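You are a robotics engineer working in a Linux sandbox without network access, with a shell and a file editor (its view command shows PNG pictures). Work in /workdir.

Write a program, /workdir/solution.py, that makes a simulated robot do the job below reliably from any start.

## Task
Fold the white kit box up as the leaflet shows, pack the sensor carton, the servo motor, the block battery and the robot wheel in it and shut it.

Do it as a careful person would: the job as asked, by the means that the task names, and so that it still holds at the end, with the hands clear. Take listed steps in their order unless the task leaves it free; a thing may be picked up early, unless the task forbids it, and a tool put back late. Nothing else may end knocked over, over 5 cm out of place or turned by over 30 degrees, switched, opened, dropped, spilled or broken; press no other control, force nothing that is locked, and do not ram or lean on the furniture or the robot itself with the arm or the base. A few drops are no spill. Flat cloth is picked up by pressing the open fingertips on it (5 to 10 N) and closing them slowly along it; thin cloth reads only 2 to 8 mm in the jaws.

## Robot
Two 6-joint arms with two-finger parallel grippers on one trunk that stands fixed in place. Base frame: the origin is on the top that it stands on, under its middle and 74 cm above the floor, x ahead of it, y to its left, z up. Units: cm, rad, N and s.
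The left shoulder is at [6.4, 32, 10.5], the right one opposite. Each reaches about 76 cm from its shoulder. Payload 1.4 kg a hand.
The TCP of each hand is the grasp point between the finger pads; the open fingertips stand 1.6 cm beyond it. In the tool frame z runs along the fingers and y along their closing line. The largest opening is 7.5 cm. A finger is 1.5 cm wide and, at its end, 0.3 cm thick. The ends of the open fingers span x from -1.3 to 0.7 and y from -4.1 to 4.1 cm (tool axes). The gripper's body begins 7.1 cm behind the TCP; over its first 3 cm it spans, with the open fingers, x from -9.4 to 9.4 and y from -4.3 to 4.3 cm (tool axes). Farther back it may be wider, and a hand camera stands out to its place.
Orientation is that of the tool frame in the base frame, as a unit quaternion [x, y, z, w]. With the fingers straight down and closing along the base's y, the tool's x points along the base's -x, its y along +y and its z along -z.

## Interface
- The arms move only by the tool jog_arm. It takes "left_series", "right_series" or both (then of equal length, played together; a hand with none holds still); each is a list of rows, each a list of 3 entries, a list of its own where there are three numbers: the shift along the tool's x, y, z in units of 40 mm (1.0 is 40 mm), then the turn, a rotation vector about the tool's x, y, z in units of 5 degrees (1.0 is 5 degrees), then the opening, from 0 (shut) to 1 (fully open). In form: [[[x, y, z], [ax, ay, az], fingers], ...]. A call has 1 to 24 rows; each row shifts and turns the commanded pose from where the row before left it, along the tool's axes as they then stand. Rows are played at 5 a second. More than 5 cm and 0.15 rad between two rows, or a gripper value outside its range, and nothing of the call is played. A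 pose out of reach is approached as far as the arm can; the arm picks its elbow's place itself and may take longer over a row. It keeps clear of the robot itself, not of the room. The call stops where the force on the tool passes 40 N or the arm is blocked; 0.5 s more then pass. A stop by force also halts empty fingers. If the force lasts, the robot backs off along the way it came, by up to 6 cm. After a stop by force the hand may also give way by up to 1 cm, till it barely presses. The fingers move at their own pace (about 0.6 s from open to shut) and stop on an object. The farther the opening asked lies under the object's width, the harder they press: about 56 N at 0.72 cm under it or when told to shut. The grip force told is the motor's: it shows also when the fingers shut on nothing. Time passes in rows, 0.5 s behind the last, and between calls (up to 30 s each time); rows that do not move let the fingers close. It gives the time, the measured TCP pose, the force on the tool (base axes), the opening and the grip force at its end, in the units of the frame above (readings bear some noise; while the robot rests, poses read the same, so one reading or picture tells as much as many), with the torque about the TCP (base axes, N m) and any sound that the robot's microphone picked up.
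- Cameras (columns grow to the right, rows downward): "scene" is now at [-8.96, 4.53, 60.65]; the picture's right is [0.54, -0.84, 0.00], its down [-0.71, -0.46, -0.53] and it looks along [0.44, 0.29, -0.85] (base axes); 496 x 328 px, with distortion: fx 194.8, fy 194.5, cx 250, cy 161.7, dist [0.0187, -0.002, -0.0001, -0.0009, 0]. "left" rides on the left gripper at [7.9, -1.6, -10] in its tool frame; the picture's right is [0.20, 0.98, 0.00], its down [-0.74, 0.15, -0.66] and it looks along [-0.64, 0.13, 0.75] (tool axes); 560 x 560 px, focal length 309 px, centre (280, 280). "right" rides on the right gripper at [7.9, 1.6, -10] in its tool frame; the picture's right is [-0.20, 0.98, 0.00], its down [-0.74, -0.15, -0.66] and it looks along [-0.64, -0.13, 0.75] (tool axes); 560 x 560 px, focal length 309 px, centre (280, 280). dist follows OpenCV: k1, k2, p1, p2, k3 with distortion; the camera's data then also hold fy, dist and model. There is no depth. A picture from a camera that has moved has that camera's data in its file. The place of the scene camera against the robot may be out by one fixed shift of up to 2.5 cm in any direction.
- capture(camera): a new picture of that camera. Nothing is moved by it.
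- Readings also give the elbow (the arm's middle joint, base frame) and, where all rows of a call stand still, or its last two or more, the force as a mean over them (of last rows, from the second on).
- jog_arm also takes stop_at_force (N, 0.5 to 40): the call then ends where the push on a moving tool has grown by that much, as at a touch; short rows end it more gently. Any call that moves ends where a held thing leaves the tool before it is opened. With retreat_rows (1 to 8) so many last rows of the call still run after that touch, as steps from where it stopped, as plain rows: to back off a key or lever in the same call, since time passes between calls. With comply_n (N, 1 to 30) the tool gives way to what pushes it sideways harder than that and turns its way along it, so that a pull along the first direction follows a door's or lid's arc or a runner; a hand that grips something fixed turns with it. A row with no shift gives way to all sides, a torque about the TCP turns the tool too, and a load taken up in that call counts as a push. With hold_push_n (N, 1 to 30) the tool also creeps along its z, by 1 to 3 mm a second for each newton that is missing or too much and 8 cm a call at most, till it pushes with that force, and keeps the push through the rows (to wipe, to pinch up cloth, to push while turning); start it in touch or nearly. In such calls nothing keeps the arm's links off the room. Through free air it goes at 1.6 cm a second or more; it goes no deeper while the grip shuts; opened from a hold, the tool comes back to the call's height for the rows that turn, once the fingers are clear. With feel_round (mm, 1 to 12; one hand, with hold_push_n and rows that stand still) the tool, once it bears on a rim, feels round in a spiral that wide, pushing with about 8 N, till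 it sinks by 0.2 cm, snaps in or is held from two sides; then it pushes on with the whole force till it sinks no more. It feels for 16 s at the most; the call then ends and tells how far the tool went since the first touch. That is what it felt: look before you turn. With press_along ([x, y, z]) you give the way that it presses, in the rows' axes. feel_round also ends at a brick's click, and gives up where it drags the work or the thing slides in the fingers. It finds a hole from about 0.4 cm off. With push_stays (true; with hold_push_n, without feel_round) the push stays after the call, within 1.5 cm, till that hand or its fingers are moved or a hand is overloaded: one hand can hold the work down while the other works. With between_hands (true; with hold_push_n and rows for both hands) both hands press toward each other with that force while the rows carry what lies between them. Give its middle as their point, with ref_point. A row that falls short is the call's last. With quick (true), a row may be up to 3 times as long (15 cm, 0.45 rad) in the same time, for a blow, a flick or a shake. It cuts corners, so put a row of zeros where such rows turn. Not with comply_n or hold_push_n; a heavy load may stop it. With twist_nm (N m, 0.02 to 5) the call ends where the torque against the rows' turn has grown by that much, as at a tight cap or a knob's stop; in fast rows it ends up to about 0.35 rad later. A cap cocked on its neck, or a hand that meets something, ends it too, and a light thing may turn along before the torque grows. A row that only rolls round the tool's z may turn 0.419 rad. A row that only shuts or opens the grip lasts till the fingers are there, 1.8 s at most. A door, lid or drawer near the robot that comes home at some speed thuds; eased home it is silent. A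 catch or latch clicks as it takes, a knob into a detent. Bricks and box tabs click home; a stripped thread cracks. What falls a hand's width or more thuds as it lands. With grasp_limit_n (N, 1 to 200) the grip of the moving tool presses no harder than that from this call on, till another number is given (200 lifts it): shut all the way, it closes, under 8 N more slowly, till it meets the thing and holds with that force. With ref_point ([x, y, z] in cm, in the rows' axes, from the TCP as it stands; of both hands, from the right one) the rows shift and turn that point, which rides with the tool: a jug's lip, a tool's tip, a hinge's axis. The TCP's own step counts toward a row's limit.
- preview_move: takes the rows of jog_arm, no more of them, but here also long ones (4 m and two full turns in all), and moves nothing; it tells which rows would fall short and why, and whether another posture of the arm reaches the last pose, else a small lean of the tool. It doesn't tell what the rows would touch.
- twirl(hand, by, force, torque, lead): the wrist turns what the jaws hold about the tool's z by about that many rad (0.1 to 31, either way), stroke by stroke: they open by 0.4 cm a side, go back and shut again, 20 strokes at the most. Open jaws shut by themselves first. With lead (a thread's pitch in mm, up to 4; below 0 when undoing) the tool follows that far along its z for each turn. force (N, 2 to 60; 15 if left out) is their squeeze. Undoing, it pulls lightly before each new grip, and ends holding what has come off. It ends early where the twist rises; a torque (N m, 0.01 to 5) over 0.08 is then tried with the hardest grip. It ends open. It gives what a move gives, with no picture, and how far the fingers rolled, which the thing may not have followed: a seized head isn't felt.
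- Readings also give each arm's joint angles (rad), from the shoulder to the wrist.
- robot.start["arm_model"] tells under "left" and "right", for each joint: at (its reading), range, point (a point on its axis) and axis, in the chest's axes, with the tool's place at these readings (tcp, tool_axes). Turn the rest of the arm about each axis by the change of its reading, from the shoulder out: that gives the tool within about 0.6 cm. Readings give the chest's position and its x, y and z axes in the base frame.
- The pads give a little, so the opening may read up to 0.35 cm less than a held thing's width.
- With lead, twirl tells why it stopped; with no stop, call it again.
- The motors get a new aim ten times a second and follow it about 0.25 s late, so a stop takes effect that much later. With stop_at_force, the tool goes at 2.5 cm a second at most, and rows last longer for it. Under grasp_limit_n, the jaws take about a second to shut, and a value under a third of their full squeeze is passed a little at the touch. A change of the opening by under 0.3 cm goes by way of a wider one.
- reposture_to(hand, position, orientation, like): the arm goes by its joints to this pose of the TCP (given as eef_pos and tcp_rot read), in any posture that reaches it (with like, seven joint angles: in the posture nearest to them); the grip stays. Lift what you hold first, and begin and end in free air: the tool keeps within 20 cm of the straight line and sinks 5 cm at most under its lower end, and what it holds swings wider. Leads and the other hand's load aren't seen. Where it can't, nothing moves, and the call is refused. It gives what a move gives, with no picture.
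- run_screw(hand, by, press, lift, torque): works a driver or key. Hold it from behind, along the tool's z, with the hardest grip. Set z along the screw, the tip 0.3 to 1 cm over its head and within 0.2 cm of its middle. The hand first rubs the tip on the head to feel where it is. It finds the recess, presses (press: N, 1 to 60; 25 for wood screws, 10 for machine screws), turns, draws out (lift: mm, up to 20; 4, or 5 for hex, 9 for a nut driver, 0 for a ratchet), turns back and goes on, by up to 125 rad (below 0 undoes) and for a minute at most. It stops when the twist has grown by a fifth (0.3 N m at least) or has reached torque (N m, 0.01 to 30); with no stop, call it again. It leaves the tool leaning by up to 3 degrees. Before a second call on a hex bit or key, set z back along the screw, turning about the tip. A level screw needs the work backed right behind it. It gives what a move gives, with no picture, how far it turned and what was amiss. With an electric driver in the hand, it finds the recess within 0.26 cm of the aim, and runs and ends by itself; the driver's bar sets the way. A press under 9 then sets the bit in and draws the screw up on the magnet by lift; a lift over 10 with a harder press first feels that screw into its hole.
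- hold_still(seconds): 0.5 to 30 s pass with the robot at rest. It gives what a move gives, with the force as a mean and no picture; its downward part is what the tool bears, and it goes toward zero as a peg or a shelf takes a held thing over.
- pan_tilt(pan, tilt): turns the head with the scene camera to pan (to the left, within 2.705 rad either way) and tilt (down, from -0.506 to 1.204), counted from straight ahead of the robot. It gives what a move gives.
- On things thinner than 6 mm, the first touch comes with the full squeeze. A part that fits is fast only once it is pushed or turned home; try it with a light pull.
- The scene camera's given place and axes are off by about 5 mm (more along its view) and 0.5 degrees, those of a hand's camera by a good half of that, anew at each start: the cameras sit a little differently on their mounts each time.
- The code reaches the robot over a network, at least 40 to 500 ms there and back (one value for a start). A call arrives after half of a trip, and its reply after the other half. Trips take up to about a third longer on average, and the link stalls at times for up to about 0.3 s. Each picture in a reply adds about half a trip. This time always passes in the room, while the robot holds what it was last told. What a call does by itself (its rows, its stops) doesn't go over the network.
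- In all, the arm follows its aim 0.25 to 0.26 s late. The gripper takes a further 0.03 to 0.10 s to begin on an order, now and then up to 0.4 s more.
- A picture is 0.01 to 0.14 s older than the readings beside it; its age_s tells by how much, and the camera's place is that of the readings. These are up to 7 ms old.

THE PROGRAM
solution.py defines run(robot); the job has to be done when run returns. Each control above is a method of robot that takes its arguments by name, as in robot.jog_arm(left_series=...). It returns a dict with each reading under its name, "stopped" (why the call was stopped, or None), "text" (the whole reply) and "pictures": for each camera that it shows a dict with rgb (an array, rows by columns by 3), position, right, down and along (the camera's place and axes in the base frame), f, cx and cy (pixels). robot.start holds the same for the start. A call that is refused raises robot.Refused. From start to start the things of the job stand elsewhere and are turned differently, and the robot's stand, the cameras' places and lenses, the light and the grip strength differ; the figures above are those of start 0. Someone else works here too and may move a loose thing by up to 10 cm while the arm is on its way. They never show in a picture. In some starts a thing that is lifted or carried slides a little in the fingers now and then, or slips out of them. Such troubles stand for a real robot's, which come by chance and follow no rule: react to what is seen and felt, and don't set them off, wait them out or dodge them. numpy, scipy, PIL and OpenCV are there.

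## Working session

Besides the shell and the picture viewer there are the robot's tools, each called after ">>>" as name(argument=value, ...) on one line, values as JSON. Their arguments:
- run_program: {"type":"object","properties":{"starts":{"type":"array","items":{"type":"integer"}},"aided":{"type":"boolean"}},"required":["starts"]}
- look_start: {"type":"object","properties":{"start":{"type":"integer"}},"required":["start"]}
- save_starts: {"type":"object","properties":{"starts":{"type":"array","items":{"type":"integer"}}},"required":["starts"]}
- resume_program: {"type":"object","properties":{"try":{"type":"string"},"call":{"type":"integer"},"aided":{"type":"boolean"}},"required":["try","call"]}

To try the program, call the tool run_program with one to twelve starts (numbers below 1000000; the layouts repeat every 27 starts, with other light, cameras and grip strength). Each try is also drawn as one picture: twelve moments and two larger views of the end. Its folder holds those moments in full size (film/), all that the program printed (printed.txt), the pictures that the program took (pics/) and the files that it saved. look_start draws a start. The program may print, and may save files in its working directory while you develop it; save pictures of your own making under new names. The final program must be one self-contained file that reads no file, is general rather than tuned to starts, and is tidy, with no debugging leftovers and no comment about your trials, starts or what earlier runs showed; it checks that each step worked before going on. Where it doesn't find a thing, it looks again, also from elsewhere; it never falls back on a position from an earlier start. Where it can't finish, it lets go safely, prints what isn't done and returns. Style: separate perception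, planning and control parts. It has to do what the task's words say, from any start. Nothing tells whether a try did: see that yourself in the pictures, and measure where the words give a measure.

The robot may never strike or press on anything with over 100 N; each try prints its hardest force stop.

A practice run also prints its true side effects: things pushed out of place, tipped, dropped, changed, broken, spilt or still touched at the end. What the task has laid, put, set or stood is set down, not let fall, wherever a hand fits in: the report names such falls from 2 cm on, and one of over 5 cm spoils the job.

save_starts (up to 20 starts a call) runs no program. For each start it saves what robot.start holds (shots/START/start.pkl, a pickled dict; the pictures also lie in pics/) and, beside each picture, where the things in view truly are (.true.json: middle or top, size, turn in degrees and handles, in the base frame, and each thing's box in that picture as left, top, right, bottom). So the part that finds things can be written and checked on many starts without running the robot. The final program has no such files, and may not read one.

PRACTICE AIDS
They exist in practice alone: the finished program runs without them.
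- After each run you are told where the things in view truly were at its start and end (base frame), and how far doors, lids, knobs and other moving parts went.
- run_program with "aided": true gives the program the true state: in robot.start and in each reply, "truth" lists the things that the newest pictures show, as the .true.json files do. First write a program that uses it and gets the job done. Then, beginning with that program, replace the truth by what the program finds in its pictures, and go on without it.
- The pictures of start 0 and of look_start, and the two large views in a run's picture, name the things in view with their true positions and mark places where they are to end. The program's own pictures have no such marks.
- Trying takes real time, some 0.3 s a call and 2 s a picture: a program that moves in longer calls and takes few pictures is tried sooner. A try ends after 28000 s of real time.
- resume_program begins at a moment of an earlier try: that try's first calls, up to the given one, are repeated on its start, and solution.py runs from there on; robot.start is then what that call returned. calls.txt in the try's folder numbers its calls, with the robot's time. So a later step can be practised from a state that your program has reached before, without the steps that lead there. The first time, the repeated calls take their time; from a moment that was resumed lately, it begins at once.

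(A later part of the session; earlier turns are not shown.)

```bash
cd /workdir; sed -n 1,400p src/c_shapes.py
```

```text
# ------------------------------------------------------------------------------------------------------
# The hands' paths for each fold, in the box frame. A path is a list of legs, each a list of stops: the
# first leg leads from a hover to just short of the card, the last one away from it.
# ------------------------------------------------------------------------------------------------------

CREASE = 1.7  # N cm that each cm of a crease resists with, once it is bent by ELASTIC degrees
ELASTIC = 14


def hanging(blades, lean=(0, 0, 0)):
    """Tool axes with the fingers down and their blades toward `blades`; the wrist then leans by `lean` degrees."""
    return from_rotvec(np.radians(skew(Z) @ lean)) @ frame(-Z, skew(Z) @ blades)


def leans(along, across, out):
    """Leans of the wrist along the direction `out` and across it."""
    return [a * out + b * np.cross(Z, out) for a in along for b in across]


def flank(axes, direction, opening, finger):
    """The line along a finger, or along both shut fingers, that leads in this direction.

    Gives its end at the tip, in the tool frame, and its slope toward the tip, in the box frame.
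    """
    points = []
    for z, back, thick in FINGER_SECTIONS[:2]:
        half = np.array([(FINGER_FRONT - back) / 2, thick / (1 + abs(finger)), 0])
        rim = half * (direction @ axes)
        middle = np.array([FINGER_FRONT - half[0], finger * (opening + thick) / 2, z])
        points.append(middle + half * rim / np.hypot(np.linalg.norm(rim), 0.1 * half[0]))
    slope = points[0] - points[1]
    return points[0], axes @ slope / slope[2]


def push_on(name, angles, rim, inward, bite, axes, force=0.0, gap=0.0, opening=0.0, finger=0):
    """A finger on the outside of a panel, `bite` past the place `rim` on its edge (as the blank lies flat)."""
    R, t = placement(name, angles)
    outside = -R[:, 2]
    point, slope = flank(axes, -outside, opening, finger)
    off_face = max(slope @ outside, 0)
    away = unit(outside - slope * off_face / (slope @ slope))
    depth = slope if off_face > 0 else R @ inward + R @ np.cross(inward, Z) * (slope @ R @ np.cross(inward, Z))
    place = R @ [*rim, 0] + t + bite * depth + gap * away
    place[2] = max(place[2], np.clip(0.36 * (R @ [*rim, 0] + t)[2], 0.25, 0.6))
    return Stop(place, axes, opening, point, -force * away)


def tip_on(name, angles, spot, axes, force=0.0, gap=0.0, opening=0.0, finger=0):
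    """A fingertip on the outside of a panel, at this spot (as the blank lies flat)."""
    R, t = placement(name, angles)
    return Stop(R @ [*spot, -gap] + t, axes, opening, flank(axes, R[:, 2], opening, finger)[0], force * R[:, 2])


def pinch_on(name, angles, spot, axes, opening=0.0):
    """The fingertips on both faces of a panel, at this spot (as the blank lies flat)."""
    R, t = placement(name, angles)
    return Stop(R @ [*spot, CARD / 2] + t, axes, opening)


def from_above(stop, height):
    return stop.but(place=stop.place * [1, 1, 0] + max(height, stop.place[2] + 1.5) * Z, force=np.zeros(3))


HOLD_SPOTS = {'bottom': ((-4, 0, 2, 4), (-5, 0, 5)), 'front wall': ((9,), (-4, 0, 4)), 'back wall': ((-9,), (-4, 0, 4)),
              'lid': ((-13.5, -17.5, -21), (-4.5, 0, 4.5))}


@functools.cache
def hold_options(name):
    """Where a hand can press the box down by this panel: places, tool axes, points of the tool, and costs.

    A flat panel is pressed with the fingertips, the top of a standing wall with the sloping backs of the fingers.
    """
    if name in WALLS:
        out, point = name[1] * Y, np.array([-1.2, 0, 0.95])
        spots = [(u, name[1] * HALF_WIDTH, WALL + CARD / 2) for u in (1.5, 3, 4.2)]
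        axes = [turn(Y, np.radians(sway)) @ hanging(turn(Z, np.radians(yaw)) @ out, lean * turn(Z, np.radians(yaw)) @ out)
                for lean in (32, 43) for sway in (-20, 0, 20) for yaw in (-40, -20, 0, 20, 40)]
        costs = [1.5 * abs(a[2, 1]) + 0.8 * abs(a[0, 2]) + abs(a[2, 2] + 0.73) for a in axes]
    elif name == 'wall top':
        spots, point = [(HALF_LENGTH - 0.55, v, WALL + 0.5) for v in (-6.2, -5, -3.5, 3.5, 5, 6.2)], np.array([-1.2, 0, 0.95])
        ways = [(level(yaw + half), sway) for half in (0, 180) for yaw in (-60, -45, -25, 0, 25, 45, 60) for sway in (-25, 0, 25)]
        axes = [turn(way, np.radians(sway)) @ hanging(way, (45 if way[0] < 0 else 39) * way) for way, sway in ways]
        costs = [abs(sway) / 60 + 1 - abs(way[0]) for way, sway in ways]
    else:
        spots, point = list(itertools.product(*HOLD_SPOTS[name], [CARD])), fingertip(0, 0)
        tilts = [0 * X] + [size * level(way) for size in (15, 30, 42) for way in range(0, 360, 30)]
        axes = [hanging(level(yaw), lean) for lean in tilts for yaw in range(0, 360, 45)]
        costs = [0.8 * (1 + a[2, 2]) for a in axes]
    return np.repeat(spots, len(axes), 0), np.tile(axes, (len(spots), 1, 1)), np.tile(point, (len(spots) * len(axes), 1)), np.tile(costs, len(spots))


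def hovers(places):
    """The shifts from places where the box is held down to the stops before them, the farthest first."""
    outward = np.sign(places[..., 1:2]) * Y
    if places[..., 2].max() < 1:
        return [0 * outward + 5.7 * Z, 0 * outward + 0.7 * Z]
    if abs(places[..., 1]).min() > HALF_WIDTH - 0.1:
        return [2.5 * outward + 4.5 * Z, 2.5 * outward + 1.1 * Z, 0 * outward + 0.9 * Z]
    return [4 * outward + 3.2 * Z, 0 * outward + 3.2 * Z, 0 * outward + Z]


def way_into(hold):
    """The stops from a hover to a hold."""
    light = hold.but(force=np.zeros(3))
    return [light.shifted(by) for by in hovers(hold.place)] + [light, hold]


class Task:
    """One piece of work on the box: the options for the working hand, each with a cost, and the path of each.

    `outcome` has the angles that hinges are expected to be left at, with their spreads.
    """

    hold_on, hold_force, options, backed, least_worth, touching, hands = (), 20, (), (), -0.6, BLADE_BALLS, HANDS
    hold_clears, slack, dwell, sequel, retry_cost, crosswise = tuple(PANELS), 0.0, 0, None, 0.1, False

    def __init__(self, angles, name):
        self.name, self.outcome = name, {}
        self.hinges = next((group for group in HINGE_GROUPS if name in group), ())
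        self.angles = self.still = dict(angles)
        self.states, self.near, self.facing = [self.angles], np.zeros(3), np.zeros(3)

    def legs(self, *option):
        raise NotImplementedError

    @property
    def after(self):
        return {**self.angles, **{name: angle for name, (angle, _) in self.outcome.items()}}

    def sweep(self):
        """The corners of the card that it raises."""
        moved = [list(PANELS)[i] for hinge in self.hinges for i in CARRIED[hinge]]
        corners = np.vstack([np.zeros(3)] + [panel.outline @ R[:, :2].T + t for panel, R, t, *_ in raised_panels(self.states + [self.after], moved)])
        return corners[corners[:, 2] > 2]

    def paths(self):
        return [(cost, option, [stop for leg in self.legs(*option) for stop in leg[:-1:3] + leg[-1:]]) for cost, option in self.options]


# Panels with a free edge: a place on the crease, the way out from it, and how far the edge lies.
LEAVES = {'inner wall': ((11.7, 0), X, 4.7), 'flap': ((-23.63, 0), -X, 3.85)}
LEAVES.update({('side', s): ((0, 8.15 * s), s * Y, 4.69) for s in (1, -1)})
LEAVES.update({('wing', s): ((-18.9, 7.72 * s), s * Y, 3.82) for s in (1, -1)})


def free_to_bend(angles, name):
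    """Whether no later fold stands in the way of bending a panel far over."""
    return all(angles[ear, name[1]] < 40 for ear in ('front ear', 'back ear')) if name in WALLS else angles['back wall'] + angles['lid'] < 9


class EdgeLift(Task):
    """One finger pins the card short of a crease while the other lifts the edge beyond it by friction.

    The squeeze that lifts is bounded by the friction of the pinning finger, which therefore presses hard.
    """

    FIRST_PRESS, PUSH, SPAN = 18, 5, 6.9
    EFFORTS = (25, 20, 0.012), (27, 22, 0.03), (26, 17, 0.012), (28, 25, 0.03)  # press, squeeze and dip of the outer finger, try after try
    press, squeeze, dip = EFFORTS[0]
    touching, least_worth, retry_cost = 0, 0, 0.3

    @staticmethod
    def due(angles, name, tries):
        if name == 'inner wall':
            return sum(angles[hinge] for hinge in FRONT_PARTS) < 11 and max(angles[ear] for ear in FRONT_EARS) < 40
        return angles[name] < 11 and free_to_bend(angles, name)

    def __init__(self, angles, name):
        super().__init__(angles, name)
        crease, self.out, self.length = LEAVES[name]
        self.hinges = ('wall top', name) if name == 'inner wall' else (name,)
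        self.start, self.end = max(sum(angles[hinge] for hinge in self.hinges), 0), 43 if name in WALLS else 53
        self.outcome = {hinge: (0.4 * self.end / len(self.hinges), 9) for hinge in self.hinges}
        self.inset = self.SPAN - self.length
        self.anchor = self.near = np.array([*crease, CARD]) - self.inset * self.out
        self.backed, self.still = [self.anchor + self.SPAN * self.out], {**angles, **{hinge: 0 for hinge in self.hinges}}
        free = 3.5 if name in WALLS or name == 'flap' else 1.6
        self.options = [(abs(sway) / 12 + abs(along) / 30, (finger, sway, along))
                        for finger in (1, -1) for sway in (0, -5, 5, -10, 10) for along in (0, -free, free)]

    def edge(self, angle):
        a = np.radians(angle)
        return np.array([self.inset + self.length * np.cos(a), self.length * np.sin(a)]) + CARD / 2 * np.array([np.sin(a), -1 - np.cos(a)])

    def legs(self, finger, sway, along):
        def stop(tilt, opening, press=0.0, share=0.0, shut=False):
            axes = turn(self.out, np.radians(sway)) @ frame(self.out * np.sin(tilt) - Z * np.cos(tilt), self.out * finger)
            between_tips = finger * opening * share * Y
            return Stop(self.anchor + along * np.cross(Z, self.out) + axes @ between_tips, axes, spans[-1] - 1.2 if shut else min(opening, FULL_OPENING),
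                        fingertip(-finger, opening) + between_tips, -press * Z - self.PUSH * shut * self.out)

        flat = np.arctan2(-CARD, self.edge(self.start)[0])
        bite = self.edge(self.start) @ [-np.sin(flat), np.cos(flat)]
        edges = [self.edge(angle) for angle in np.arange(self.start, self.end + 1, 3)]
        tilts = [np.arctan2(e[1], e[0]) - np.arcsin(bite / np.linalg.norm(e)) for e in edges]
        spans = [e @ [np.cos(tilt), np.sin(tilt)] for e, tilt in zip(edges, tilts)]
        ready, seated, free = stop(flat, FULL_OPENING), flat - self.dip, stop(tilts[-1], FULL_OPENING)
        pinned = stop(seated, FULL_OPENING, self.FIRST_PRESS, 0.15)
        gripping = [stop(seated, spans[0], press, 0.15, True) for press in np.linspace(self.FIRST_PRESS, self.press, 3)]
        braced = [pinned.but(force=pinned.force - push * self.out) for push in np.arange(1, self.PUSH + 0.1, 0.8)]
        return [[ready.shifted(6 * Z), ready.shifted(0.6 * Z)], through([ready.shifted(0.6 * Z), ready, pinned]) + braced, gripping[:1], gripping[1:],
                [stop(tilt, span, self.press, 0, True) for tilt, span in zip(tilts[1:], spans[1:])],
                [stop(tilts[-1], spans[-1] + more, press) for more, press in ((0.3, 20), (0.7, 15), (1.1, 9), (1.1, 4))] +
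                [free.shifted(0.3 * Z), free.shifted(4 * Z)]]


class Overbend(Task):
    """Takes a panel that is off the table far past upright, so that it springs back to about upright."""

    @staticmethod
    def due(angles, name, tries):
        upright = 70 if name in WALLS else (96 if name == 'flap' else 90) - 2 * max(tries - 2, 0)
        return angles[name] < upright and free_to_bend(angles, name)

    def __init__(self, angles, name):
        super().__init__(angles, name)
        self.end, rest, self.hold_on, self.dwell = (139, 83, ('bottom',), 22) if name in WALLS else (172, 102, ('lid',), 12)
        self.outcome = {name: (rest, 12), **{ear: (angles[ear], 5) for ear in FRONT_EARS + BACK_EARS if PANELS[ear].parent == name}}
        crease, self.out, self.length = LEAVES[name]
        self.width = np.ptp(PANELS[name].outline @ np.cross(self.out, Z)[:2])
        self.near, self.rim = np.array([*crease, 0]), crease + self.length * self.out[:2]
        self.states = [{**angles, name: angle} for angle in np.linspace(angles[name], self.end, 5)]
        scoop = np.interp(angles[name], (12, 45), (28, 15))
        self.options = [(abs(out - scoop) / 40 + abs(across) / 80 + (blades % 180 > 0) / 10, (blades, out, across))
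                        for blades in range(0, 181, 45) for out in (8, 18, 28) for across in (-30, -15, 0, 15, 30)]

    def legs(self, blades, out, across):
        def at(angle, **how):
            beside, lean = np.cross(self.out, Z), np.interp(angle, (50, 130), (out, min(out, 15)))
            axes = hanging(turn(Z, np.radians(blades)) @ beside, lean * self.out + across * beside)
            return push_on(self.name, {**self.angles, self.name: angle}, self.rim, -self.out, 1.25, axes, **how)

        start, torque = self.angles[self.name], CREASE * self.width
        levers = (15, 70, 100), (0.6 * self.length, self.length, self.length - 0.9)
        arc = [at(a, force=torque * min(1, 0.25 + (a - start) / max(start, ELASTIC + 0.6 * start)) / np.interp(a, *levers))
               for a in np.linspace(start, self.end, int((self.end - start) / 8) + 2)]
        back = [at(a, force=torque * share / self.length) for a, share in np.linspace((self.end, 0.7), (85, 0), 6)[1:]]
        touch, clear = at(start), at(70, gap=0.8)
        ready = touch.shifted(2.2 * self.out)
        return [[from_above(ready.shifted(self.out), 7), ready], between(ready, touch, 0.8), arc, back + [clear, from_above(clear, 7)]]


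class EarFold(Task):
    """A fingertip sweeps an ear round. It pushes low and leans off the card, so that the side hardly tilts."""

    hold_force, end = 14, 162

    @staticmethod
    def due(angles, name, tries):
        return angles[name] < (60 if tries else 68) and angles['front wall' if name in FRONT_EARS else 'back wall'] < 25

    def __init__(self, angles, name):
        super().__init__(angles, name)
        self.mirror, side = np.array([1 if name in FRONT_EARS else -1, name[1], 0]), ('side', name[1])
        self.outcome = {name: (84, 12), side: (angles[side], 6)}
        self.states = [{**angles, name: angle} for angle in np.linspace(angles[name], self.end, 6)]
        self.hold_on, self.near = ('bottom', 'back wall' if self.mirror[0] > 0 else 'front wall'), 3 * self.mirror
        self.facing = self.mirror * X
        self.options = [(np.linalg.norm(lean) / 50 + abs(blades) / 200, (blades, lean))
                        for blades in (0, 15, -15) for lean in leans((-10, 5, 20), (-15, 0, 15), X)]

    def legs(self, blades, lean):
        def at(angle, **how):
            angles, toward, leaning = {**self.angles, self.name: angle}, level(blades) * self.mirror, lean * self.mirror
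            outside = -placement(self.name, angles)[0][:, 2]
            overhang = np.degrees(np.arctan(flank(hanging(toward, leaning), -outside, 0, 0)[1] @ outside))
            leaning = leaning + max(0, overhang + np.interp(angle, (50, 90, 140), (6, -6, 2))) * unit(outside * [1, 1, 0])
            return tip_on(self.name, angles, (10.8, 8.85) * self.mirror[:2], hanging(toward, leaning), **how)

        start, rest = self.angles[self.name], max(self.end / 2, self.angles[self.name])
        arc = [at(a, force=a / 60) for a in np.linspace(start, self.end, int((self.end - start) / 9) + 2)]
        ready, clear = at(start, gap=1.3), at(rest - 10, gap=0.6)
        return [[from_above(ready, 7), ready], arc, [at(a) for a in np.linspace(self.end - 10, rest, 7)] + [clear, from_above(clear, 7)]]


class FrontRoll(Task):
    """Rolls front wall, wall top and inner wall up over the ears, and squeezes them into a double wall.

    Once the front wall stands, one finger pushes the inner wall over and down while the other comes to back the front wall.
    An inner wall that has been bent before is too limp to raise the front wall by; then the backing finger raises that.
    """

    hold_on, hold_force, least_worth, crosswise = ('bottom',), 22, -0.7, True
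    # The leading fingertip's u and z, the share of the lean that is left, the opening, and the push along u and z.
    OVER_AND_DOWN = ((5.6, 7.5, 1, 4.4, -4, -1.5), (4.8, 7.0, 1, 4.2, -3.5, -4), (4.2, 6.3, 1, 3.7, -2.7, -5.5), (3.8, 5.3, 1, 3.5, -2, -7),
                     (3.7, 4.2, 0.9, 3.8, -1.5, -8), (4.0, 3.1, 0.5, 3.2, -0.5, -7), (4.7, 2.2, 0.1, 2.2, 0, -3))

    @staticmethod
    def due(angles, name, tries):
        return angles['front wall'] < 75 or angles['wall top'] + angles['inner wall'] < 150

    def __init__(self, angles, name):
        super().__init__(angles, name)
        self.outcome = {'front wall': (90, 2), 'wall top': (82, 3), 'inner wall': (97, 3), **dict.fromkeys(WALLS + FRONT_EARS, (89, 2))}
        self.still, self.limp = {**angles, **dict.fromkeys(FRONT_PARTS, 0)}, angles['wall top'] + angles['inner wall'] > 50
        self.states, self.near = [self.raised(wall) for wall in np.linspace(angles['front wall'], 90, 5)], np.array([-4, 0, 0])
        self.options = [(abs(v) / 3 + (across / 35) ** 2 + cost, (blades, v, out, across)) for blades in (1, -1) for v in (-2, 0, 2)
                        for out, cost in (((40, 0), (33, 0.3)) if self.limp else ((28, 0), (20, 0.2))) for across in (-30, -15, 0, 15, 30)]

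    def sequel(self, hand, option):
        return FrontLatch(self.angles, hand, *option[:2], option[3])

    def raised(self, wall):
        give = min((wall - self.angles['front wall']) / 2, 8 * (not self.limp))
        return {**self.angles, 'front wall': wall, **{name: self.angles[name] + give for name in FRONT_PARTS[1:]}}

    def legs(self, blades, v, out, across):
        def axes(share):
            return hanging(blades * Y, share * out * X + across * Y)

        def at(wall, **how):
            if self.limp:
                rim = np.interp(self.angles['wall top'] + self.angles['inner wall'], (65, 100), (11.9, 10.9))
                return push_on('front wall', self.raised(wall), (rim, v), -X, 0.85, axes(1), opening=FULL_OPENING, finger=-finger, **how)
            return push_on('inner wall', self.raised(wall), (16.4, v), -X, np.interp(wall, (10, 50), (1.3, 2)), axes(1),
                           opening=np.interp(wall, (20, 60), (0, 4.4)), finger=finger, **how)

        finger, start, end = -int(np.sign(axes(1)[0, 1])), self.angles['front wall'], 90 if self.limp else 84
        up = [at(wall, force=np.interp(wall - start, (0, 8, 70), (1.5, 4, 3)) + self.limp * (wall - start) / 10)
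              for wall in np.linspace(start, end, int(abs(end - start) / 5) + 2)]
        over = [Stop((u, v, z), axes(share), opening, fingertip(finger, opening), (along, 0, down))
                for u, z, share, opening, along, down in self.OVER_AND_DOWN if self.limp or u < max(up[-1].place[0], 4.75)]
        if self.limp:
            up += [up[-1].but(opening=opening, point=up[-1].point + finger * (FULL_OPENING - opening) / 2 * Y) for opening in np.linspace(7, 3.8, 9)]
            over = [stop.but(force=stop.force - 5 * X) for stop in over[3:]]
        ready = at(start, gap=2.2)
        return [[from_above(ready, 7 + 2 * self.limp), ready], [at(start, gap=1.1)] + up + through(up[-1:] + over, 0.6),
                [FrontLatch.pinch(blades, v, across)] * 3]


class FrontLatch(Task):
    """One hand keeps the double wall together while the other presses its top down, till the tabs catch."""

    hold_on, hold_force, hold_clears = ('wall top',), 26, WALLS + BACK_EARS

    def __init__(self, angles, hand, blades, v, across):
        super().__init__({**angles, **dict.fromkeys(FRONT_PARTS, 90)}, 'wall top')
        self.still, self.near, self.hands, self.key = {}, HALF_LENGTH * X, (hand,), (hand, blades, v)
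        self.options = [(abs(lean - across) / 80, (blades, v, lean)) for lean in (-40, -30, -15, 0, 15, 30, 40)]

    @staticmethod
    def pinch(blades, v, across):
        return Stop([HALF_LENGTH - 0.36, v, 2.2], hanging(blades * Y, across * Y), 0.0)

    def legs(self, *option):
        return [[self.pinch(*option)]]


class LidLift(Task):
    """Takes a standing wing between the fingers and lifts the lid by it, so far that it stays off the table.

    Where the hand turns less than the lid does, the wing pivots between the pads.
    """

    hold_on, hold_force = ('bottom',), 22
    options = [((first - last) / 70, (s, first, last)) for s in (1, -1) for first in (-40, -25, -10, 5) for last in {first, -40, -55} if last <= first]

    @staticmethod
    def due(angles, name, tries):
        return angles['back wall'] < 11

    def __init__(self, angles, name):
        super().__init__(angles, name)
        self.near, self.outcome = np.array([-3, 0, 0]), {'back wall': (20, 8), 'lid': (1, 5)}
        self.states = [{**angles, 'back wall': wall, 'lid': lid} for wall, lid in np.linspace((angles['back wall'], angles['lid']), (48, 7), 11)]

    def legs(self, s, first, last):
        stops, bend = [], {('wing', s): np.clip(self.angles['wing', s], 90, 105)}
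        for angles, lean in zip(self.states, np.radians(np.linspace(first, last, len(self.states)))):
            wing = placement(('wing', s), {**angles, **bend})[0]
            axes = frame(wing @ [-np.sin(lean), -s * np.cos(lean), 0], -s * wing[:, 2])
            lift = placement('lid', angles)[0][:, 2] * min(len(stops), 2.5)
            stops.append(pinch_on(('wing', s), {**angles, **bend}, (-18.5, 9.2 * s), axes).but(force=lift))
        ready, rest = stops[0].but(opening=3.0), stops[4].but(force=np.zeros(3))
        free = rest.but(opening=3.0)
        return [[from_above(ready, 7), ready], stops[:1] * 2, stops, stops[-2:4:-1] + [rest, free, free, free.backed(5)]]


class LidSwing(Task):
    """A finger behind the lid brings the back wall upright and swings the lid on, till both have turned by `end`.

    It pushes upward as much as it can: a level push would bend the lid's crease before that of the back wall.
    """

    HELD_TILL, BITES = 143, ((20, 85, 105, 125, 143, 180), (2.2, 5, 5, 2.4, 3, 2.5))
    hold_on, dwell, crosswise = ('bottom',), 6, True
    options = [(abs(v) / 10 + abs(across) / 60 + abs(out - 42) / 50 + (blades % 180 > 0) / 5, (blades, v, out, across))
               for blades in range(0, 181, 45) for v in (-4, 0, 4) for out in (30, 42) for across in (-35, -18, 0, 18, 35)]

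    @staticmethod
    def due(angles, name, tries):
        return angles['back wall'] < 33

    def __init__(self, angles, name, end=106):
        super().__init__(angles, name)
```

View /workdir/runs/046_start84/film.png

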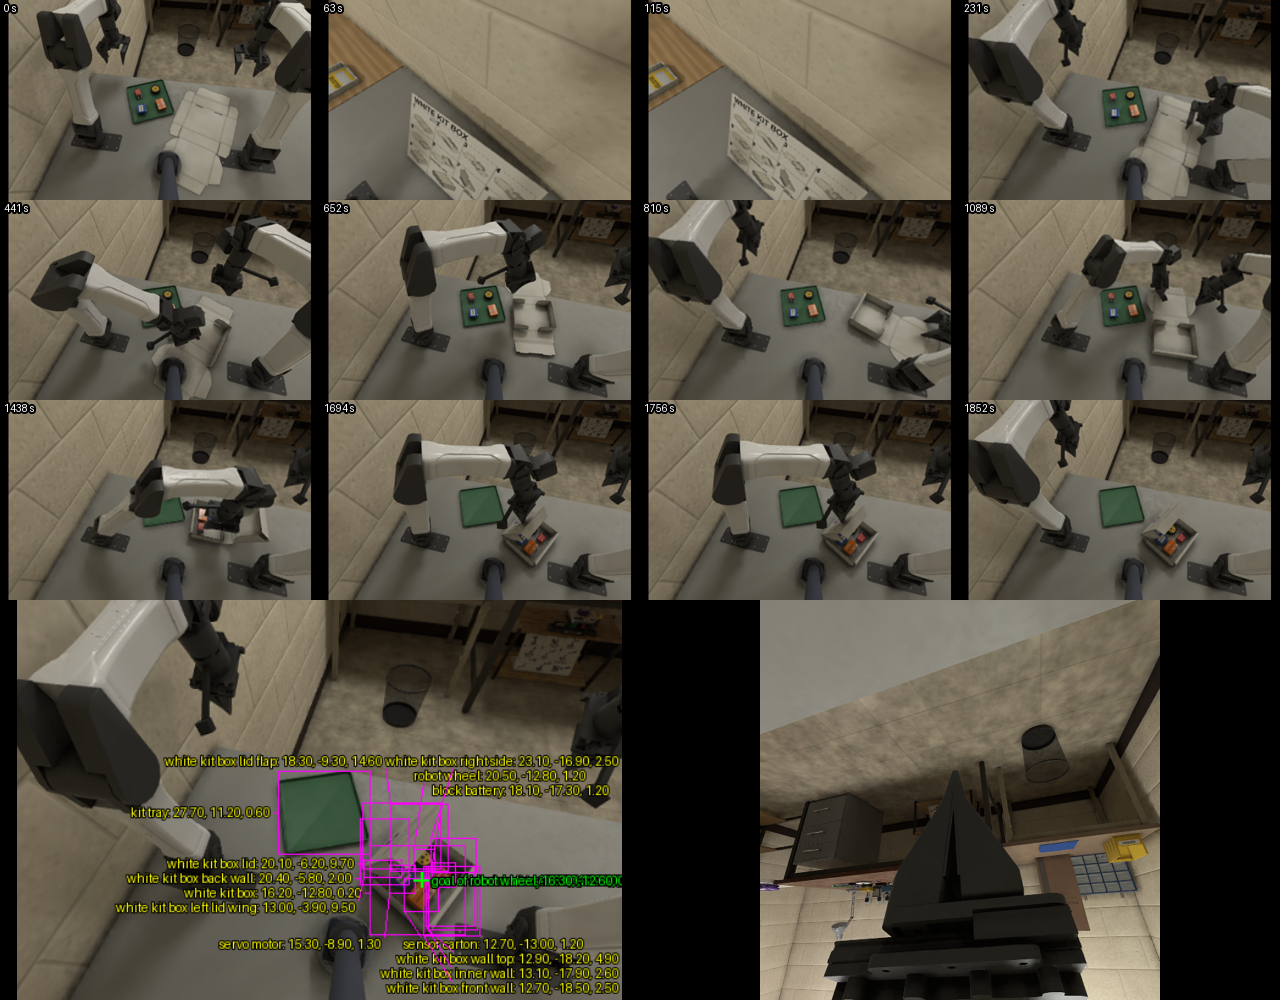

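```bash
cd /workdir; ls -la view | head -80; ls shots | head -40; ls pics | head; sed -n 400,555p src/c_shapes.py
```

```text
total 1948
drwxr-xr-x  2 agent agent    4096 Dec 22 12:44 .
drwxr-xr-x 13 agent agent    4096 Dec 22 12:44 ..
-rw-r--r--  1 agent agent  252156 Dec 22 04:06 a.png
-rw-r--r--  1 agent agent 1256045 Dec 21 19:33 b.png
-rw-r--r--  1 agent agent  473374 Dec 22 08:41 m.png
0
1
10
11
12
13
14
15
16
17
18
19
2
20
21
22
23
24
25
26
3
4
5
6
7
8
9
        super().__init__(angles, name)
        self.outcome = {'back wall': (45, 10), 'lid': (3, 8)}
        self.start, self.end, self.near = angles['back wall'] + angles['lid'], end, np.array([-2, 0, 0])
        self.states = [self.swung(total) for total in np.linspace(self.start, min(end, self.HELD_TILL), 8)]
        self.still = self.angles if self.start < 60 else {**angles, 'back wall': 0, 'lid': 0}

    def swung(self, total):
        wall = min(total - self.angles['lid'] - min((total - self.start) / 2, 8), 90)
        return {**self.angles, 'back wall': wall, 'lid': total - wall}

    def at(self, total, option, **how):
        blades, v, out, across = option
        axes = hanging(turn(Z, np.radians(blades)) @ Y, -np.interp(total, (70, 130), (out, 20)) * X + across * Y)
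        return push_on('lid', self.swung(total), (-23.63, v), X, np.interp(total, *self.BITES), axes, **how)

    def arc(self, start, end, option, **how):
        return [self.at(total, option, **how) for total in np.linspace(start, end, int(abs(end - start) / 4) + 2)]

    def approach(self, option):
        ready = self.at(self.start, option, gap=1.3)
        clear = ready.backed(np.interp(self.start, (50, 90), (4, 1)))
        return [from_above(clear, 7), clear, ready]

    def legs(self, *option):
        clear = self.at(45, option, gap=1.5)
        return [self.approach(option), self.arc(self.start, self.end, option, force=2),
                self.arc(self.end, 45, option)[1::2] + [clear, clear.backed(5)]]


class LidShut(LidSwing):
    """Swings the lid home. The holding hand has to make way for the wings; from then on the push is plumb, so that the box does not skid."""

    hold_clears, least_worth = LID_PARTS, -0.9

    @staticmethod
    def due(angles, name, tries):
        return angles['back wall'] + angles['lid'] < 174

    def __init__(self, angles, name):
        super().__init__(angles, name, 180)
        self.outcome, self.alone_from = {'back wall': (90, 3), 'lid': (88, 8)}, max(self.start, self.HELD_TILL)
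        self.hold_on = WALLS if self.start < self.HELD_TILL else ()

    def at(self, total, option, **how):
        stop, plumb = super().at(total, option, **how), np.interp(total, (120, 138), (0, 1))
        return stop.but(force=(1 - plumb) * stop.force - plumb * 1.5 * np.linalg.norm(stop.force) * Z)

    def legs(self, *option):
        shut = self.at(180, option, force=7)
        return [self.approach(option), self.arc(self.start, self.alone_from, option, force=2.2),
                self.arc(self.alone_from, 178, option, force=2.2)[1:], [self.at(180, option, force=4.5), shut, shut],
                [self.at(180, option), from_above(shut, 9)]]


class Slide(Task):
    """Takes a wall between the fingers and slides the box through these poses, given in its own present frame."""

    def __init__(self, angles, poses, walls=(*WALLS, 'front wall')):
        super().__init__(angles, 'box')
        self.poses, self.still = poses, {}
        walls = [name for name in walls if angles[name] > 60]
        self.options = [(abs(lean) / 40 + 1.2 * (name == 'front wall'), (name, blades, lean))
                        for name in walls for blades in (1, -1) for lean in (-30, -15, 0, 15, 30)]

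    def legs(self, name, blades, lean):
        along, middle = (Y, (HALF_LENGTH - 0.35) * X) if name == 'front wall' else (X, name[1] * (HALF_WIDTH + 0.1) * Y)
        grip = Stop(middle + 2.4 * Z - blades * along, hanging(blades * along, lean * along), 0.0)
        lift = -0.1 if name == 'front wall' else 0.2  # a pull on the front wall would draw its tabs
        way = [grip.seen_from(np.array([u, v, lift]), turn(Z, yaw)) for u, v, yaw in self.poses]
        ready, down = grip.but(opening=4.0), way[-1].shifted(-max(lift, 0) * Z)
        free = down.but(opening=3.5)
        return [[from_above(ready, 7), ready], [grip, grip], through([grip] + way, 1.5, 0.08) + [down], [free, free, from_above(free, 7)]]


class Square(Slide):
    """Sets a side upright by shutting the fingers on it."""

    @staticmethod
    def due(angles, name, tries):
        return abs(angles[name] - 90) > (13 + 2 * tries if tries else 5) and angles['front wall'] < 65

    def __init__(self, angles, name):
        super().__init__({**angles, name: 90}, np.zeros((1, 3)), [name])
        self.name, self.outcome = name, {name: (87, 4)}


class Part:
    """A part to pack, as last seen: the middle of its underside and its axes, length first, in the base frame."""

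    def __init__(self, name, place, yaw):
        self.name, self.place, self.axes = name, np.array(place, float), turn(Z, yaw)
        self.size, self.slot = (np.array(values) for values in PARTS[name])
        self.round = self.size[0] == self.size[1]

    def seen_at(self, place, yaw):
        """The same part at a new place, and by how much it has turned; a half turn makes no difference."""
        before = np.arctan2(self.axes[1, 0], self.axes[0, 0])
        turned = 0 if self.round else (yaw - before + np.pi / 2) % np.pi - np.pi / 2
        return Part(self.name, place, before + turned), abs(turned)

    def packed(self, origin, heading):
        """Whether it lies in the box, clear of where the wings and the flap go."""
        rim = self.place + 2.4 * np.array([level(a) for a in range(0, 360, 30)]) if self.round else self.corners()
        u, v, _ = ((rim - origin) @ heading).T
        return -6.6 < u.min() and u.max() < 5.2 and abs(v).max() < 7.3

    def across(self, yaw):
        return self.size[0] if yaw % 180 else self.size[1]

    def narrowest(self, yaw):
        """The least that the fingers may span on it: they can miss the servo's thin flange."""
        return self.across(yaw) - 1.45 * (self.name == 'servo motor' and yaw % 180 > 0)

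    def grip(self, yaw, lean):
        """The stop that takes it, in its own frame, with the fingers still open."""
        return Stop(0.45 * Z, hanging(level(yaw), lean * level(yaw)), min(self.across(yaw) + 2.4, FULL_OPENING))

    def corners(self):
        return self.place + block(self.size) @ self.axes.T


class Pack(Task):
    """Sets a part down at its place in the box, with its length across the box."""

    HEIGHT, touching, least_worth, slack = 7.6, 0, -0.6, 0.6

    def __init__(self, angles, part, hand, grips):
        super().__init__(angles, part.name)
        self.part, self.hands = part, (hand,)
        turns = range(0, 360, 30) if part.round else (90, 270)
        self.options = [(cost + 0.3 * abs(level(yaw + by)[1]), (yaw, lean, by)) for cost, (yaw, lean) in grips for by in turns]

    def legs(self, yaw, lean, by):
        grip = self.part.grip(yaw, lean)
        free = grip.seen_from(np.array([*self.part.slot, CARD]), turn(Z, np.radians(by))).but(opening=self.part.across(yaw) + 0.7)
        down = free.but(opening=self.part.narrowest(yaw) - 1.4)
        return [[from_above(down, self.HEIGHT), down.shifted(1.2 * Z)], through([down.shifted(1.2 * Z), down, down.but(force=-3 * Z)], 0.4),
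                [down, free, free, free, from_above(free, self.HEIGHT)]]


# The folds before packing, stage by stage. The panels of one stage may be taken in any order.
STAGES = ((WALLS, (EdgeLift, Overbend)), (('inner wall',), (EdgeLift,)), (FRONT_EARS + BACK_EARS, (EarFold,)), (WALLS, (Square,)),
          (('front wall',), (FrontRoll,)), (LID_EDGES, (EdgeLift, Overbend)), (('back wall',), (LidLift, LidSwing)))


LAST_STAGE = ('lid',), (LidShut,)


def agenda(angles, stages, first, tries):
    """The tasks that are left of these stages, beginning with the panel `first`."""
    for names, kinds in stages:
        for name, kind in itertools.product(sorted(names, key=lambda name: name != first), kinds):
            if kind.due(angles, name, tries[kinds, name]):
                task = kind(angles, name)
                angles = task.after
                yield task
```

```bash
cd /workdir; cat dev/harness.py; grep -n "LidShut" -A8 runs/046_start84/out.txt | cut -c1-220 | head -60; tail -5 runs/046_start84/calls.txt; find runs -name "log.pkl" | wc -l; find runs -name "log.pkl" | tail -20
```

```text
# ---------------------------------------------------------------- development harness
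import pickle, time
np.set_printoptions(precision=2, suppress=True, linewidth=170)
RESUME = None
SHORT = {'bottom': 'b', 'front wall': 'FW', 'wall top': 'WT', 'inner wall': 'IW', 'back wall': 'BW', 'lid': 'LID', 'flap': 'FL'}
TRUE = {'front wall': 'front wall', 'wall top': 'wall top', 'inner wall': 'inner wall', 'back wall': 'back wall', 'lid': 'lid', 'flap': 'lid flap'}
for s_, n_ in ((1, 'right'), (-1, 'left')):
    for k_, t_, a_ in (('side', 'side', 'S'), ('front ear', 'front ear', 'fe'), ('back ear', 'back ear', 'be'), ('wing', 'lid wing', 'W')):
        TRUE[k_, s_] = n_ + ' ' + t_; SHORT[k_, s_] = a_ + '+-'[s_ < 0]

class Rec:
    def __init__(self, robot):
        self.r = robot; self.start = robot.start; self.Refused = robot.Refused; self.log = [('start', {}, dict(robot.start))]; self.states = {}
    def __getattr__(self, n):
        def f(**k):
            out = getattr(self.r, n)(**k); self.log.append((n, k, dict(out)))
            for key in out:
                if 'out of reach' in key or 'heard' in key: print('  !', key, out[key])
            return out
        return f

class Dev(Job):
    CHEAT = False; MOST_TIME = 2300; CONTACTS = 0; VIEW = (20, 25, (0, 0, 3), 44); SHOW = ()
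    def __init__(self, robot, sim=None):
        Job.__init__(self, robot); self.sim = sim; self.E = self.estimate; self.mem = {}; self.ims = []; self.shown = {}; self.seen = {}; self.choice = None
        if RESUME:
            st = pickle.loads(bytes.fromhex(RESUME)); vars(self.E).update(st['E']); vars(self.arms).update(st['arms']); self.mem = st['mem']
            self.holding = {h: Stop(**v) for h, v in st.get('holding', {}).items()}
        if sim:
            self.room.walls = np.array([[0, -1, 55.]]); self.room.table_edges = np.array([[-1, 0, 47.]]); self.look('left'); self.tray = np.array([30., 70, 0]); self.check_tray = self.views_of = lambda *a: None
    def mark(self, name):
        if self.sim: return
        self.robot.states[name] = (len(self.robot.log) - 1, pickle.dumps(dict(E={k: v for k, v in vars(self.E).items() if k != 'last_fit'}, mem=self.mem,
            holding={h: vars(s) for h, s in self.holding.items()}, arms={k: v for k, v in vars(self.arms).items() if k not in ('robot', 'estimate', 'reading', 'carrying')})))
    def things(self): return {t['name'].replace('white kit box ', ''): t for t in self.robot.log[-1][2].get('truth', [])}
    def true_angles(self):
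        if self.sim: A = self.sim.angles(); return {k: A[v] for k, v in TRUE.items()}
        T = self.things(); self.seen.update({k: T[v]['now'] for k, v in TRUE.items() if v in T}); return self.seen
    def look(self, hand):
        if self.sim:
            o, B = self.sim.true_box(); self.E.place_box([*o[:2], np.arctan2(B[1, 0], B[0, 0])], .1, .01); self.E.angles.update(self.true_angles())
            self.E.angle_spread = {k: 0.7 for k in HINGES}; return True
        before = {k: v for k, v in vars(self.E).items() if k != 'last_fit'}; before = pickle.dumps(before)
        ok = Job.look(self, hand); f = self.E.last_fit; T = self.true_angles(); self.fresh = {k for k, v in TRUE.items() if v in self.things()}
        self.robot.states.setdefault('looks', []).append((len(self.robot.log) - 1, hand, before, dict(T)))
        off = ' '.join('%s%.0f~%.0f(%.0f)' % (SHORT[k], self.angles[k], self.E.angle_spread[k], a) for k, a in T.items() if k in self.fresh and abs(a - self.angles[k]) > 3.5)
        if off or not ok: print('  look', hand[0], ok, f and '%.0f %.2f' % (f.weight, f.support), off)
        if self.CHEAT: self.E.angles.update(T)
        return ok
    STEP = 0
    def follow(self, hand, stops, grip_limit=None):
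        if not self.STEP or len(stops) < 14 or grip_limit: return Job.follow(self, hand, stops, grip_limit)
        for i in range(0, len(stops), self.STEP): Job.follow(self, hand, stops[i:i + self.STEP]); self.note('step', hand)
    def tip(self, hand, finger=0):
        p, R = self.arms.pose(hand); return (p + R @ fingertip(finger, self.arms.width(hand)) - self.E.origin) @ self.E.heading
    def note(self, tag, hand=None):
        if tag == 'holds' and self.tip(hand)[2] < 1 and not isinstance(self.task, LidShut): return
        if tag.startswith('steer') and int(tag.split()[1].split('/')[0])%4: return
        out = '%-7s t%.0f ' % (tag, self.arms.reading['time'])
        if tag == 'ready' and self.choice:
            out += '[%.1f %s %s] ' % (self.choice[0], self.choice[1][0], ' '.join(str(np.round(o, 1)[:2] if isinstance(o, np.ndarray) else SHORT.get(o, o)) for o in self.choice[2]))
            for h, s in self.holding.items(): out += 'hold %s lean %.0f ' % (s.place[:2], np.degrees(np.arccos(-s.axes[2, 2])))
        elif hand:
            t = self.tip(hand); out += '%s F%s w%.2f ' % (t.round(1), (self.arms.push(hand, self.E.origin + self.E.heading @ t) @ self.E.heading).round(0), self.arms.width(hand))
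        if tag in ('touch', 'lifted'): out += '%s %s g%.0f ' % (self.tip(hand, 1).round(1), self.tip(hand, -1).round(1), self.arms.reading[hand + '_gripper_force'])
        A = dict(self.true_angles()) or dict(self.angles); out += ' '.join('%s%.0f' % (SHORT[k] + '=', a) for k, a in A.items() if abs(a - self.shown.get(k, 0)) > 1.4)
        self.shown.update({k: a for k, a in A.items() if abs(a - self.shown.get(k, 0)) > 1.4})
        if self.sim:
            o, B = self.sim.true_box(); m = (o - self.E.origin) @ self.E.heading; a = np.degrees(to_rotvec(B @ self.E.heading.T))
            if np.abs(m).max() > .15 or np.abs(a).max() > 1: out += ' box %s %s' % (m.round(1), a.round(0))
            if self.sim.hits: out += ' HITS %s' % self.sim.hits; self.sim.hits = {}
            if self.CONTACTS: out += ' | ' + ', '.join('%s/%s %.0f' % (a, b, f) for (a, b), f in self.sim.contacts().items() if f > self.CONTACTS and 'table' not in a + b and 'bottom' not in a + b).replace('right', 'r').replace('left', 'l').replace('finger', 'f')
            if tag in self.SHOW: self.ims.append(self.sim.render(*self.VIEW, label=tag))
        elif 'white kit box' in self.things():
            b = self.things()['white kit box']; b = (b['centre'], b['yaw'], b['tilt'])
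            if b != self.shown.get('box'): out += ' box %s %s t%s' % b; self.shown['box'] = b
        if tag in ('slid', 'end'): out += ' est %s' % (self.E.x[36:] * [1, 1, 57.3]).round(1)
        print(out)

def run(robot):
    rec = Rec(robot)
    try: main(Dev(rec))
    finally:
        pickle.dump(rec.log, open('log.pkl', 'wb')); pickle.dump(rec.states, open('states.pkl', 'wb'))

def why(d, task, top=3):
    out = []; P = d.planner; panels = raised_panels([task.still])
    for cost, option, stops in task.paths:
        tcp, axes, opening, force = (np.array([getattr(s, k) for s in stops]) for k in ('tcp', 'axes', 'opening', 'force'))
        for hand in HANDS:
            q, m = P.reach(hand, tcp, axes, force); c, r = arm_balls(hand, q, opening); k = BLADE_BALLS
            g = [m, d.room.fixed_clearance(c[0, :, k:], r[k:]), body_clearance(hand, c, r).min(0), d.room.box_clearance(c[0, :, task.touching:], r[task.touching:], panels)]
            out.append((round(min(x.min() for x in g), 1), hand, option, [(round(float(x.min()), 1), int(x.argmin())) for x in g], len(stops), q[0, m.argmin()]))
    for o in sorted(out, key=lambda o: -o[0])[:top]: print(*o)

231:== LidShut lid t1515 
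232-holds   t1533 [3.7 7.2 4.7] F[ -5.  -4. -21.] w0.00  box [17.7, -12.6, 0.2] -30.0 t0
233-ready   t1539 [1.2 l 45 0 30 -18] hold [4.2  8.15] lean 43 
234-bent    t1552 [-0.2  1.1  9.7] F[ 1.  0. -3.] w0.00 BW=90 LID=54 be+=90
235-alone   t1558 [-0.2  1.   9.6] F[ 1.  0. -3.] w0.00 
236-lowered t1560 [ 2.4 -0.   4.6] F[ 2.  0. -4.] w0.00 LID=92 box [17.1, -12.8, 0.2] -32.0 t0
237-pressed t1561 [ 2.4 -0.2  4.2] F[  2.   0. -11.] w0.00  box [17.0, -12.8, 0.2] -32.0 t0
238-left    t1566 [-9.8 -5.7 14.5] F[-1. -1.  1.] w0.00 BW=52 LID=51 be+=88
239:== LidShut lid t1566 
240-holds   t1584 [3.9 7.2 4.7] F[ -6.  -5. -23.] w0.00 
241-ready   t1589 [1.6 l 45 0 42 -18] hold [4.2  8.15] lean 43 
242-bent    t1598 [-0.5  0.7 10. ] F[ 1.  1. -3.] w0.00 BW=82 LID=62
243-alone   t1604 [-0.5  0.7  9.9] F[ 1.  1. -3.] w0.00 be-=93
244-lowered t1606 [ 2.4 -0.2  4.4] F[ 2.  0. -4.] w0.00 BW=90 S+=92 LID=93 box [16.9, -12.7, 0.2] -32.0 t0
245-pressed t1608 [ 2.3 -0.3  4.2] F[  2.   0. -11.] w0.00 
246-left    t1613 [-11.1  -6.1  15.2] F[-1. -0.  2.] w0.00 BW=52 be-=88 LID=54 box [16.9, -12.8, 0.2] -32.0 t0
247:== LidShut lid t1613 
248-  look r True 130 0.91 IW37~4(96) WT0~4(83)
249-holds   t1630 [5.2 7.  4.4] F[ -1.  -4. -22.] w0.00  box [16.8, -12.7, 0.2] -32.0 t0
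250-  look l True 61 0.68 IW55~5(96) WT30~5(83)
251-ready   t1636 [1.6 l 45 0 42 0] hold [4.2  8.15] lean 31 
252-bent    t1645 [-1.3 -0.2 10.9] F[ 4.  1. -7.] w0.00 BW=77 LID=59 be+=109 W+=108 W-=109 box [16.6, -12.8, 0.2] -31.0 t0
253-alone   t1650 [-1.1 -0.1 10.4] F[ 2.  0. -5.] w0.00 BW=79 be-=107 be+=107
254-lowered t1652 [ 2.5 -1.9  4.6] F[ 3. -0. -5.] w0.00 BW=90 S-=92 be-=90 LID=93 W+=103 W-=103 box [16.2, -12.7, 0.2] -31.0 t0
255-pressed t1654 [ 2.4 -2.   4.4] F[  3.  -1. -12.] w0.00 
762 1787.6 s pan_tilt
763 1787.7 s capture
764 1818.8 s pan_tilt
765 1818.9 s capture
766 1852.0 s jog_arm
60
runs/013_start6/log.pkl
runs/028_start6/log.pkl
runs/037_start6/log.pkl
runs/041_start22/log.pkl
runs/018_start6/log.pkl
runs/044_start38/log.pkl
runs/007_start20/log.pkl
runs/033_start6/log.pkl
runs/044_start46/log.pkl
runs/014_start12/log.pkl
runs/023_start6/log.pkl
runs/045_start69/log.pkl
runs/008_start20/log.pkl
runs/044_start27/log.pkl
runs/045_start79/log.pkl
runs/020_start6/log.pkl
runs/044_start29/log.pkl
runs/009_start20/log.pkl
runs/045_start67/log.pkl
runs/044_start52/log.pkl
```

```bash
cd /workdir; ls runs | head -60 | tr '\n' ' '; ls -la shots/0 start0 start0/pics; find runs -name "log.pkl" -printf '%p %s\n' | sort | head -70; ls runs/001* runs/002* runs/003*; find . -name "*leaf*"
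```

```text
003_start11 004_start20 005_start20 006_start20 007_start20 008_start20 009_start20 010_start20 011_start20 012_start12 012_start20 012_start6 013_start12 013_start20 013_start6 014_start12 015_start6 016_start6 017_start6 018_start6 019_start6 020_start6 021_start6 022_start6 023_start6 024_start6 025_start6 026_start6 027_start6 028_start6 029_start6 030_start6 031_start6 032_start6 033_start6 034_start6 035_start6 036_start6 037_start6 038_start114 038_start33 038_start6 038_start60 038_start87 039_start12 039_start22 039_start23 039_start33 039_start4 039_start5 039_start6 040_start12 040_start22 040_start23 040_start5 040_start6 041_start10 041_start12 041_start22 041_start23 shots/0:
total 2332
drwxr-xr-x  3 agent agent    4096 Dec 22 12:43 .
drwxr-xr-x 29 agent agent    4096 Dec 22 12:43 ..
drwxr-xr-x  2 agent agent    4096 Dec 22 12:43 pics
-rw-r--r--  1 agent agent 2374539 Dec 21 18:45 start.pkl

start0:
total 12
drwxr-xr-x  3 agent agent 4096 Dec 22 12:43 .
drwxr-xr-x 13 agent agent 4096 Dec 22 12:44 ..
drwxr-xr-x  2 agent agent 4096 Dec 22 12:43 pics

start0/pics:
total 904
drwxr-xr-x 2 agent agent   4096 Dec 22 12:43 .
drwxr-xr-x 3 agent agent   4096 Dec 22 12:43 ..
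-rw-r--r-- 1 agent agent    193 Jan  1  1970 000_left.json
-rw-r--r-- 1 agent agent 344988 Jan  1  1970 000_left.png
-rw-r--r-- 1 agent agent    194 Jan  1  1970 000_right.json
-rw-r--r-- 1 agent agent 313670 Jan  1  1970 000_right.png
-rw-r--r-- 1 agent agent    273 Jan  1  1970 000_scene.json
-rw-r--r-- 1 agent agent 240798 Jan  1  1970 000_scene.png
runs/004_start20/log.pkl 13506135
runs/005_start20/log.pkl 9644963
runs/006_start20/log.pkl 6742535
runs/007_start20/log.pkl 8675455
runs/008_start20/log.pkl 5777999
runs/009_start20/log.pkl 2008811
runs/010_start20/log.pkl 48349
runs/011_start20/log.pkl 1966530
runs/012_start12/log.pkl 19986994
runs/012_start20/log.pkl 19984502
runs/012_start6/log.pkl 19982778
runs/013_start12/log.pkl 23379475
runs/013_start20/log.pkl 13811217
runs/013_start6/log.pkl 12854273
runs/014_start12/log.pkl 3226377
runs/015_start6/log.pkl 23357528
runs/016_start6/log.pkl 15480951
runs/017_start6/log.pkl 9658341
runs/018_start6/log.pkl 3752633
runs/019_start6/log.pkl 16486185
runs/020_start6/log.pkl 2966303
runs/021_start6/log.pkl 959343
runs/022_start6/log.pkl 2248327
runs/023_start6/log.pkl 2927482
runs/024_start6/log.pkl 16469762
runs/025_start6/log.pkl 8786404
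runs/026_start6/log.pkl 4934279
runs/027_start6/log.pkl 18328370
runs/028_start6/log.pkl 4813218
runs/029_start6/log.pkl 4892998
runs/030_start6/log.pkl 2932280
runs/031_start6/log.pkl 14488275
runs/032_start6/log.pkl 5806908
runs/033_start6/log.pkl 3884583
runs/034_start6/log.pkl 40741563
runs/035_start6/log.pkl 4877438
runs/037_start6/log.pkl 184859
runs/039_start22/log.pkl 37231650
runs/039_start33/log.pkl 31448564
runs/040_start22/log.pkl 34347225
runs/041_start22/log.pkl 35336230
runs/042_start5/log.pkl 953196
runs/044_start27/log.pkl 7332282
runs/044_start28/log.pkl 7338703
runs/044_start29/log.pkl 7338423
runs/044_start34/log.pkl 7336209
runs/044_start35/log.pkl 7335366
runs/044_start36/log.pkl 7332652
runs/044_start38/log.pkl 7333917
runs/044_start40/log.pkl 7334229
runs/044_start42/log.pkl 7346002
runs/044_start46/log.pkl 7336889
runs/044_start48/log.pkl 7350293
runs/044_start52/log.pkl 7335930
runs/045_start61/log.pkl 5845606
runs/045_start67/log.pkl 33811481
runs/045_start69/log.pkl 40318491
runs/045_start73/log.pkl 38331463
runs/045_start79/log.pkl 36668159
runs/046_start105/log.pkl 21487066
runs/003_start11:
calls.txt
film.png
printed.txt
solution.pyls: cannot access 'runs/001*': No such file or directory
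ls: cannot access 'runs/002*': No such file or directory
```

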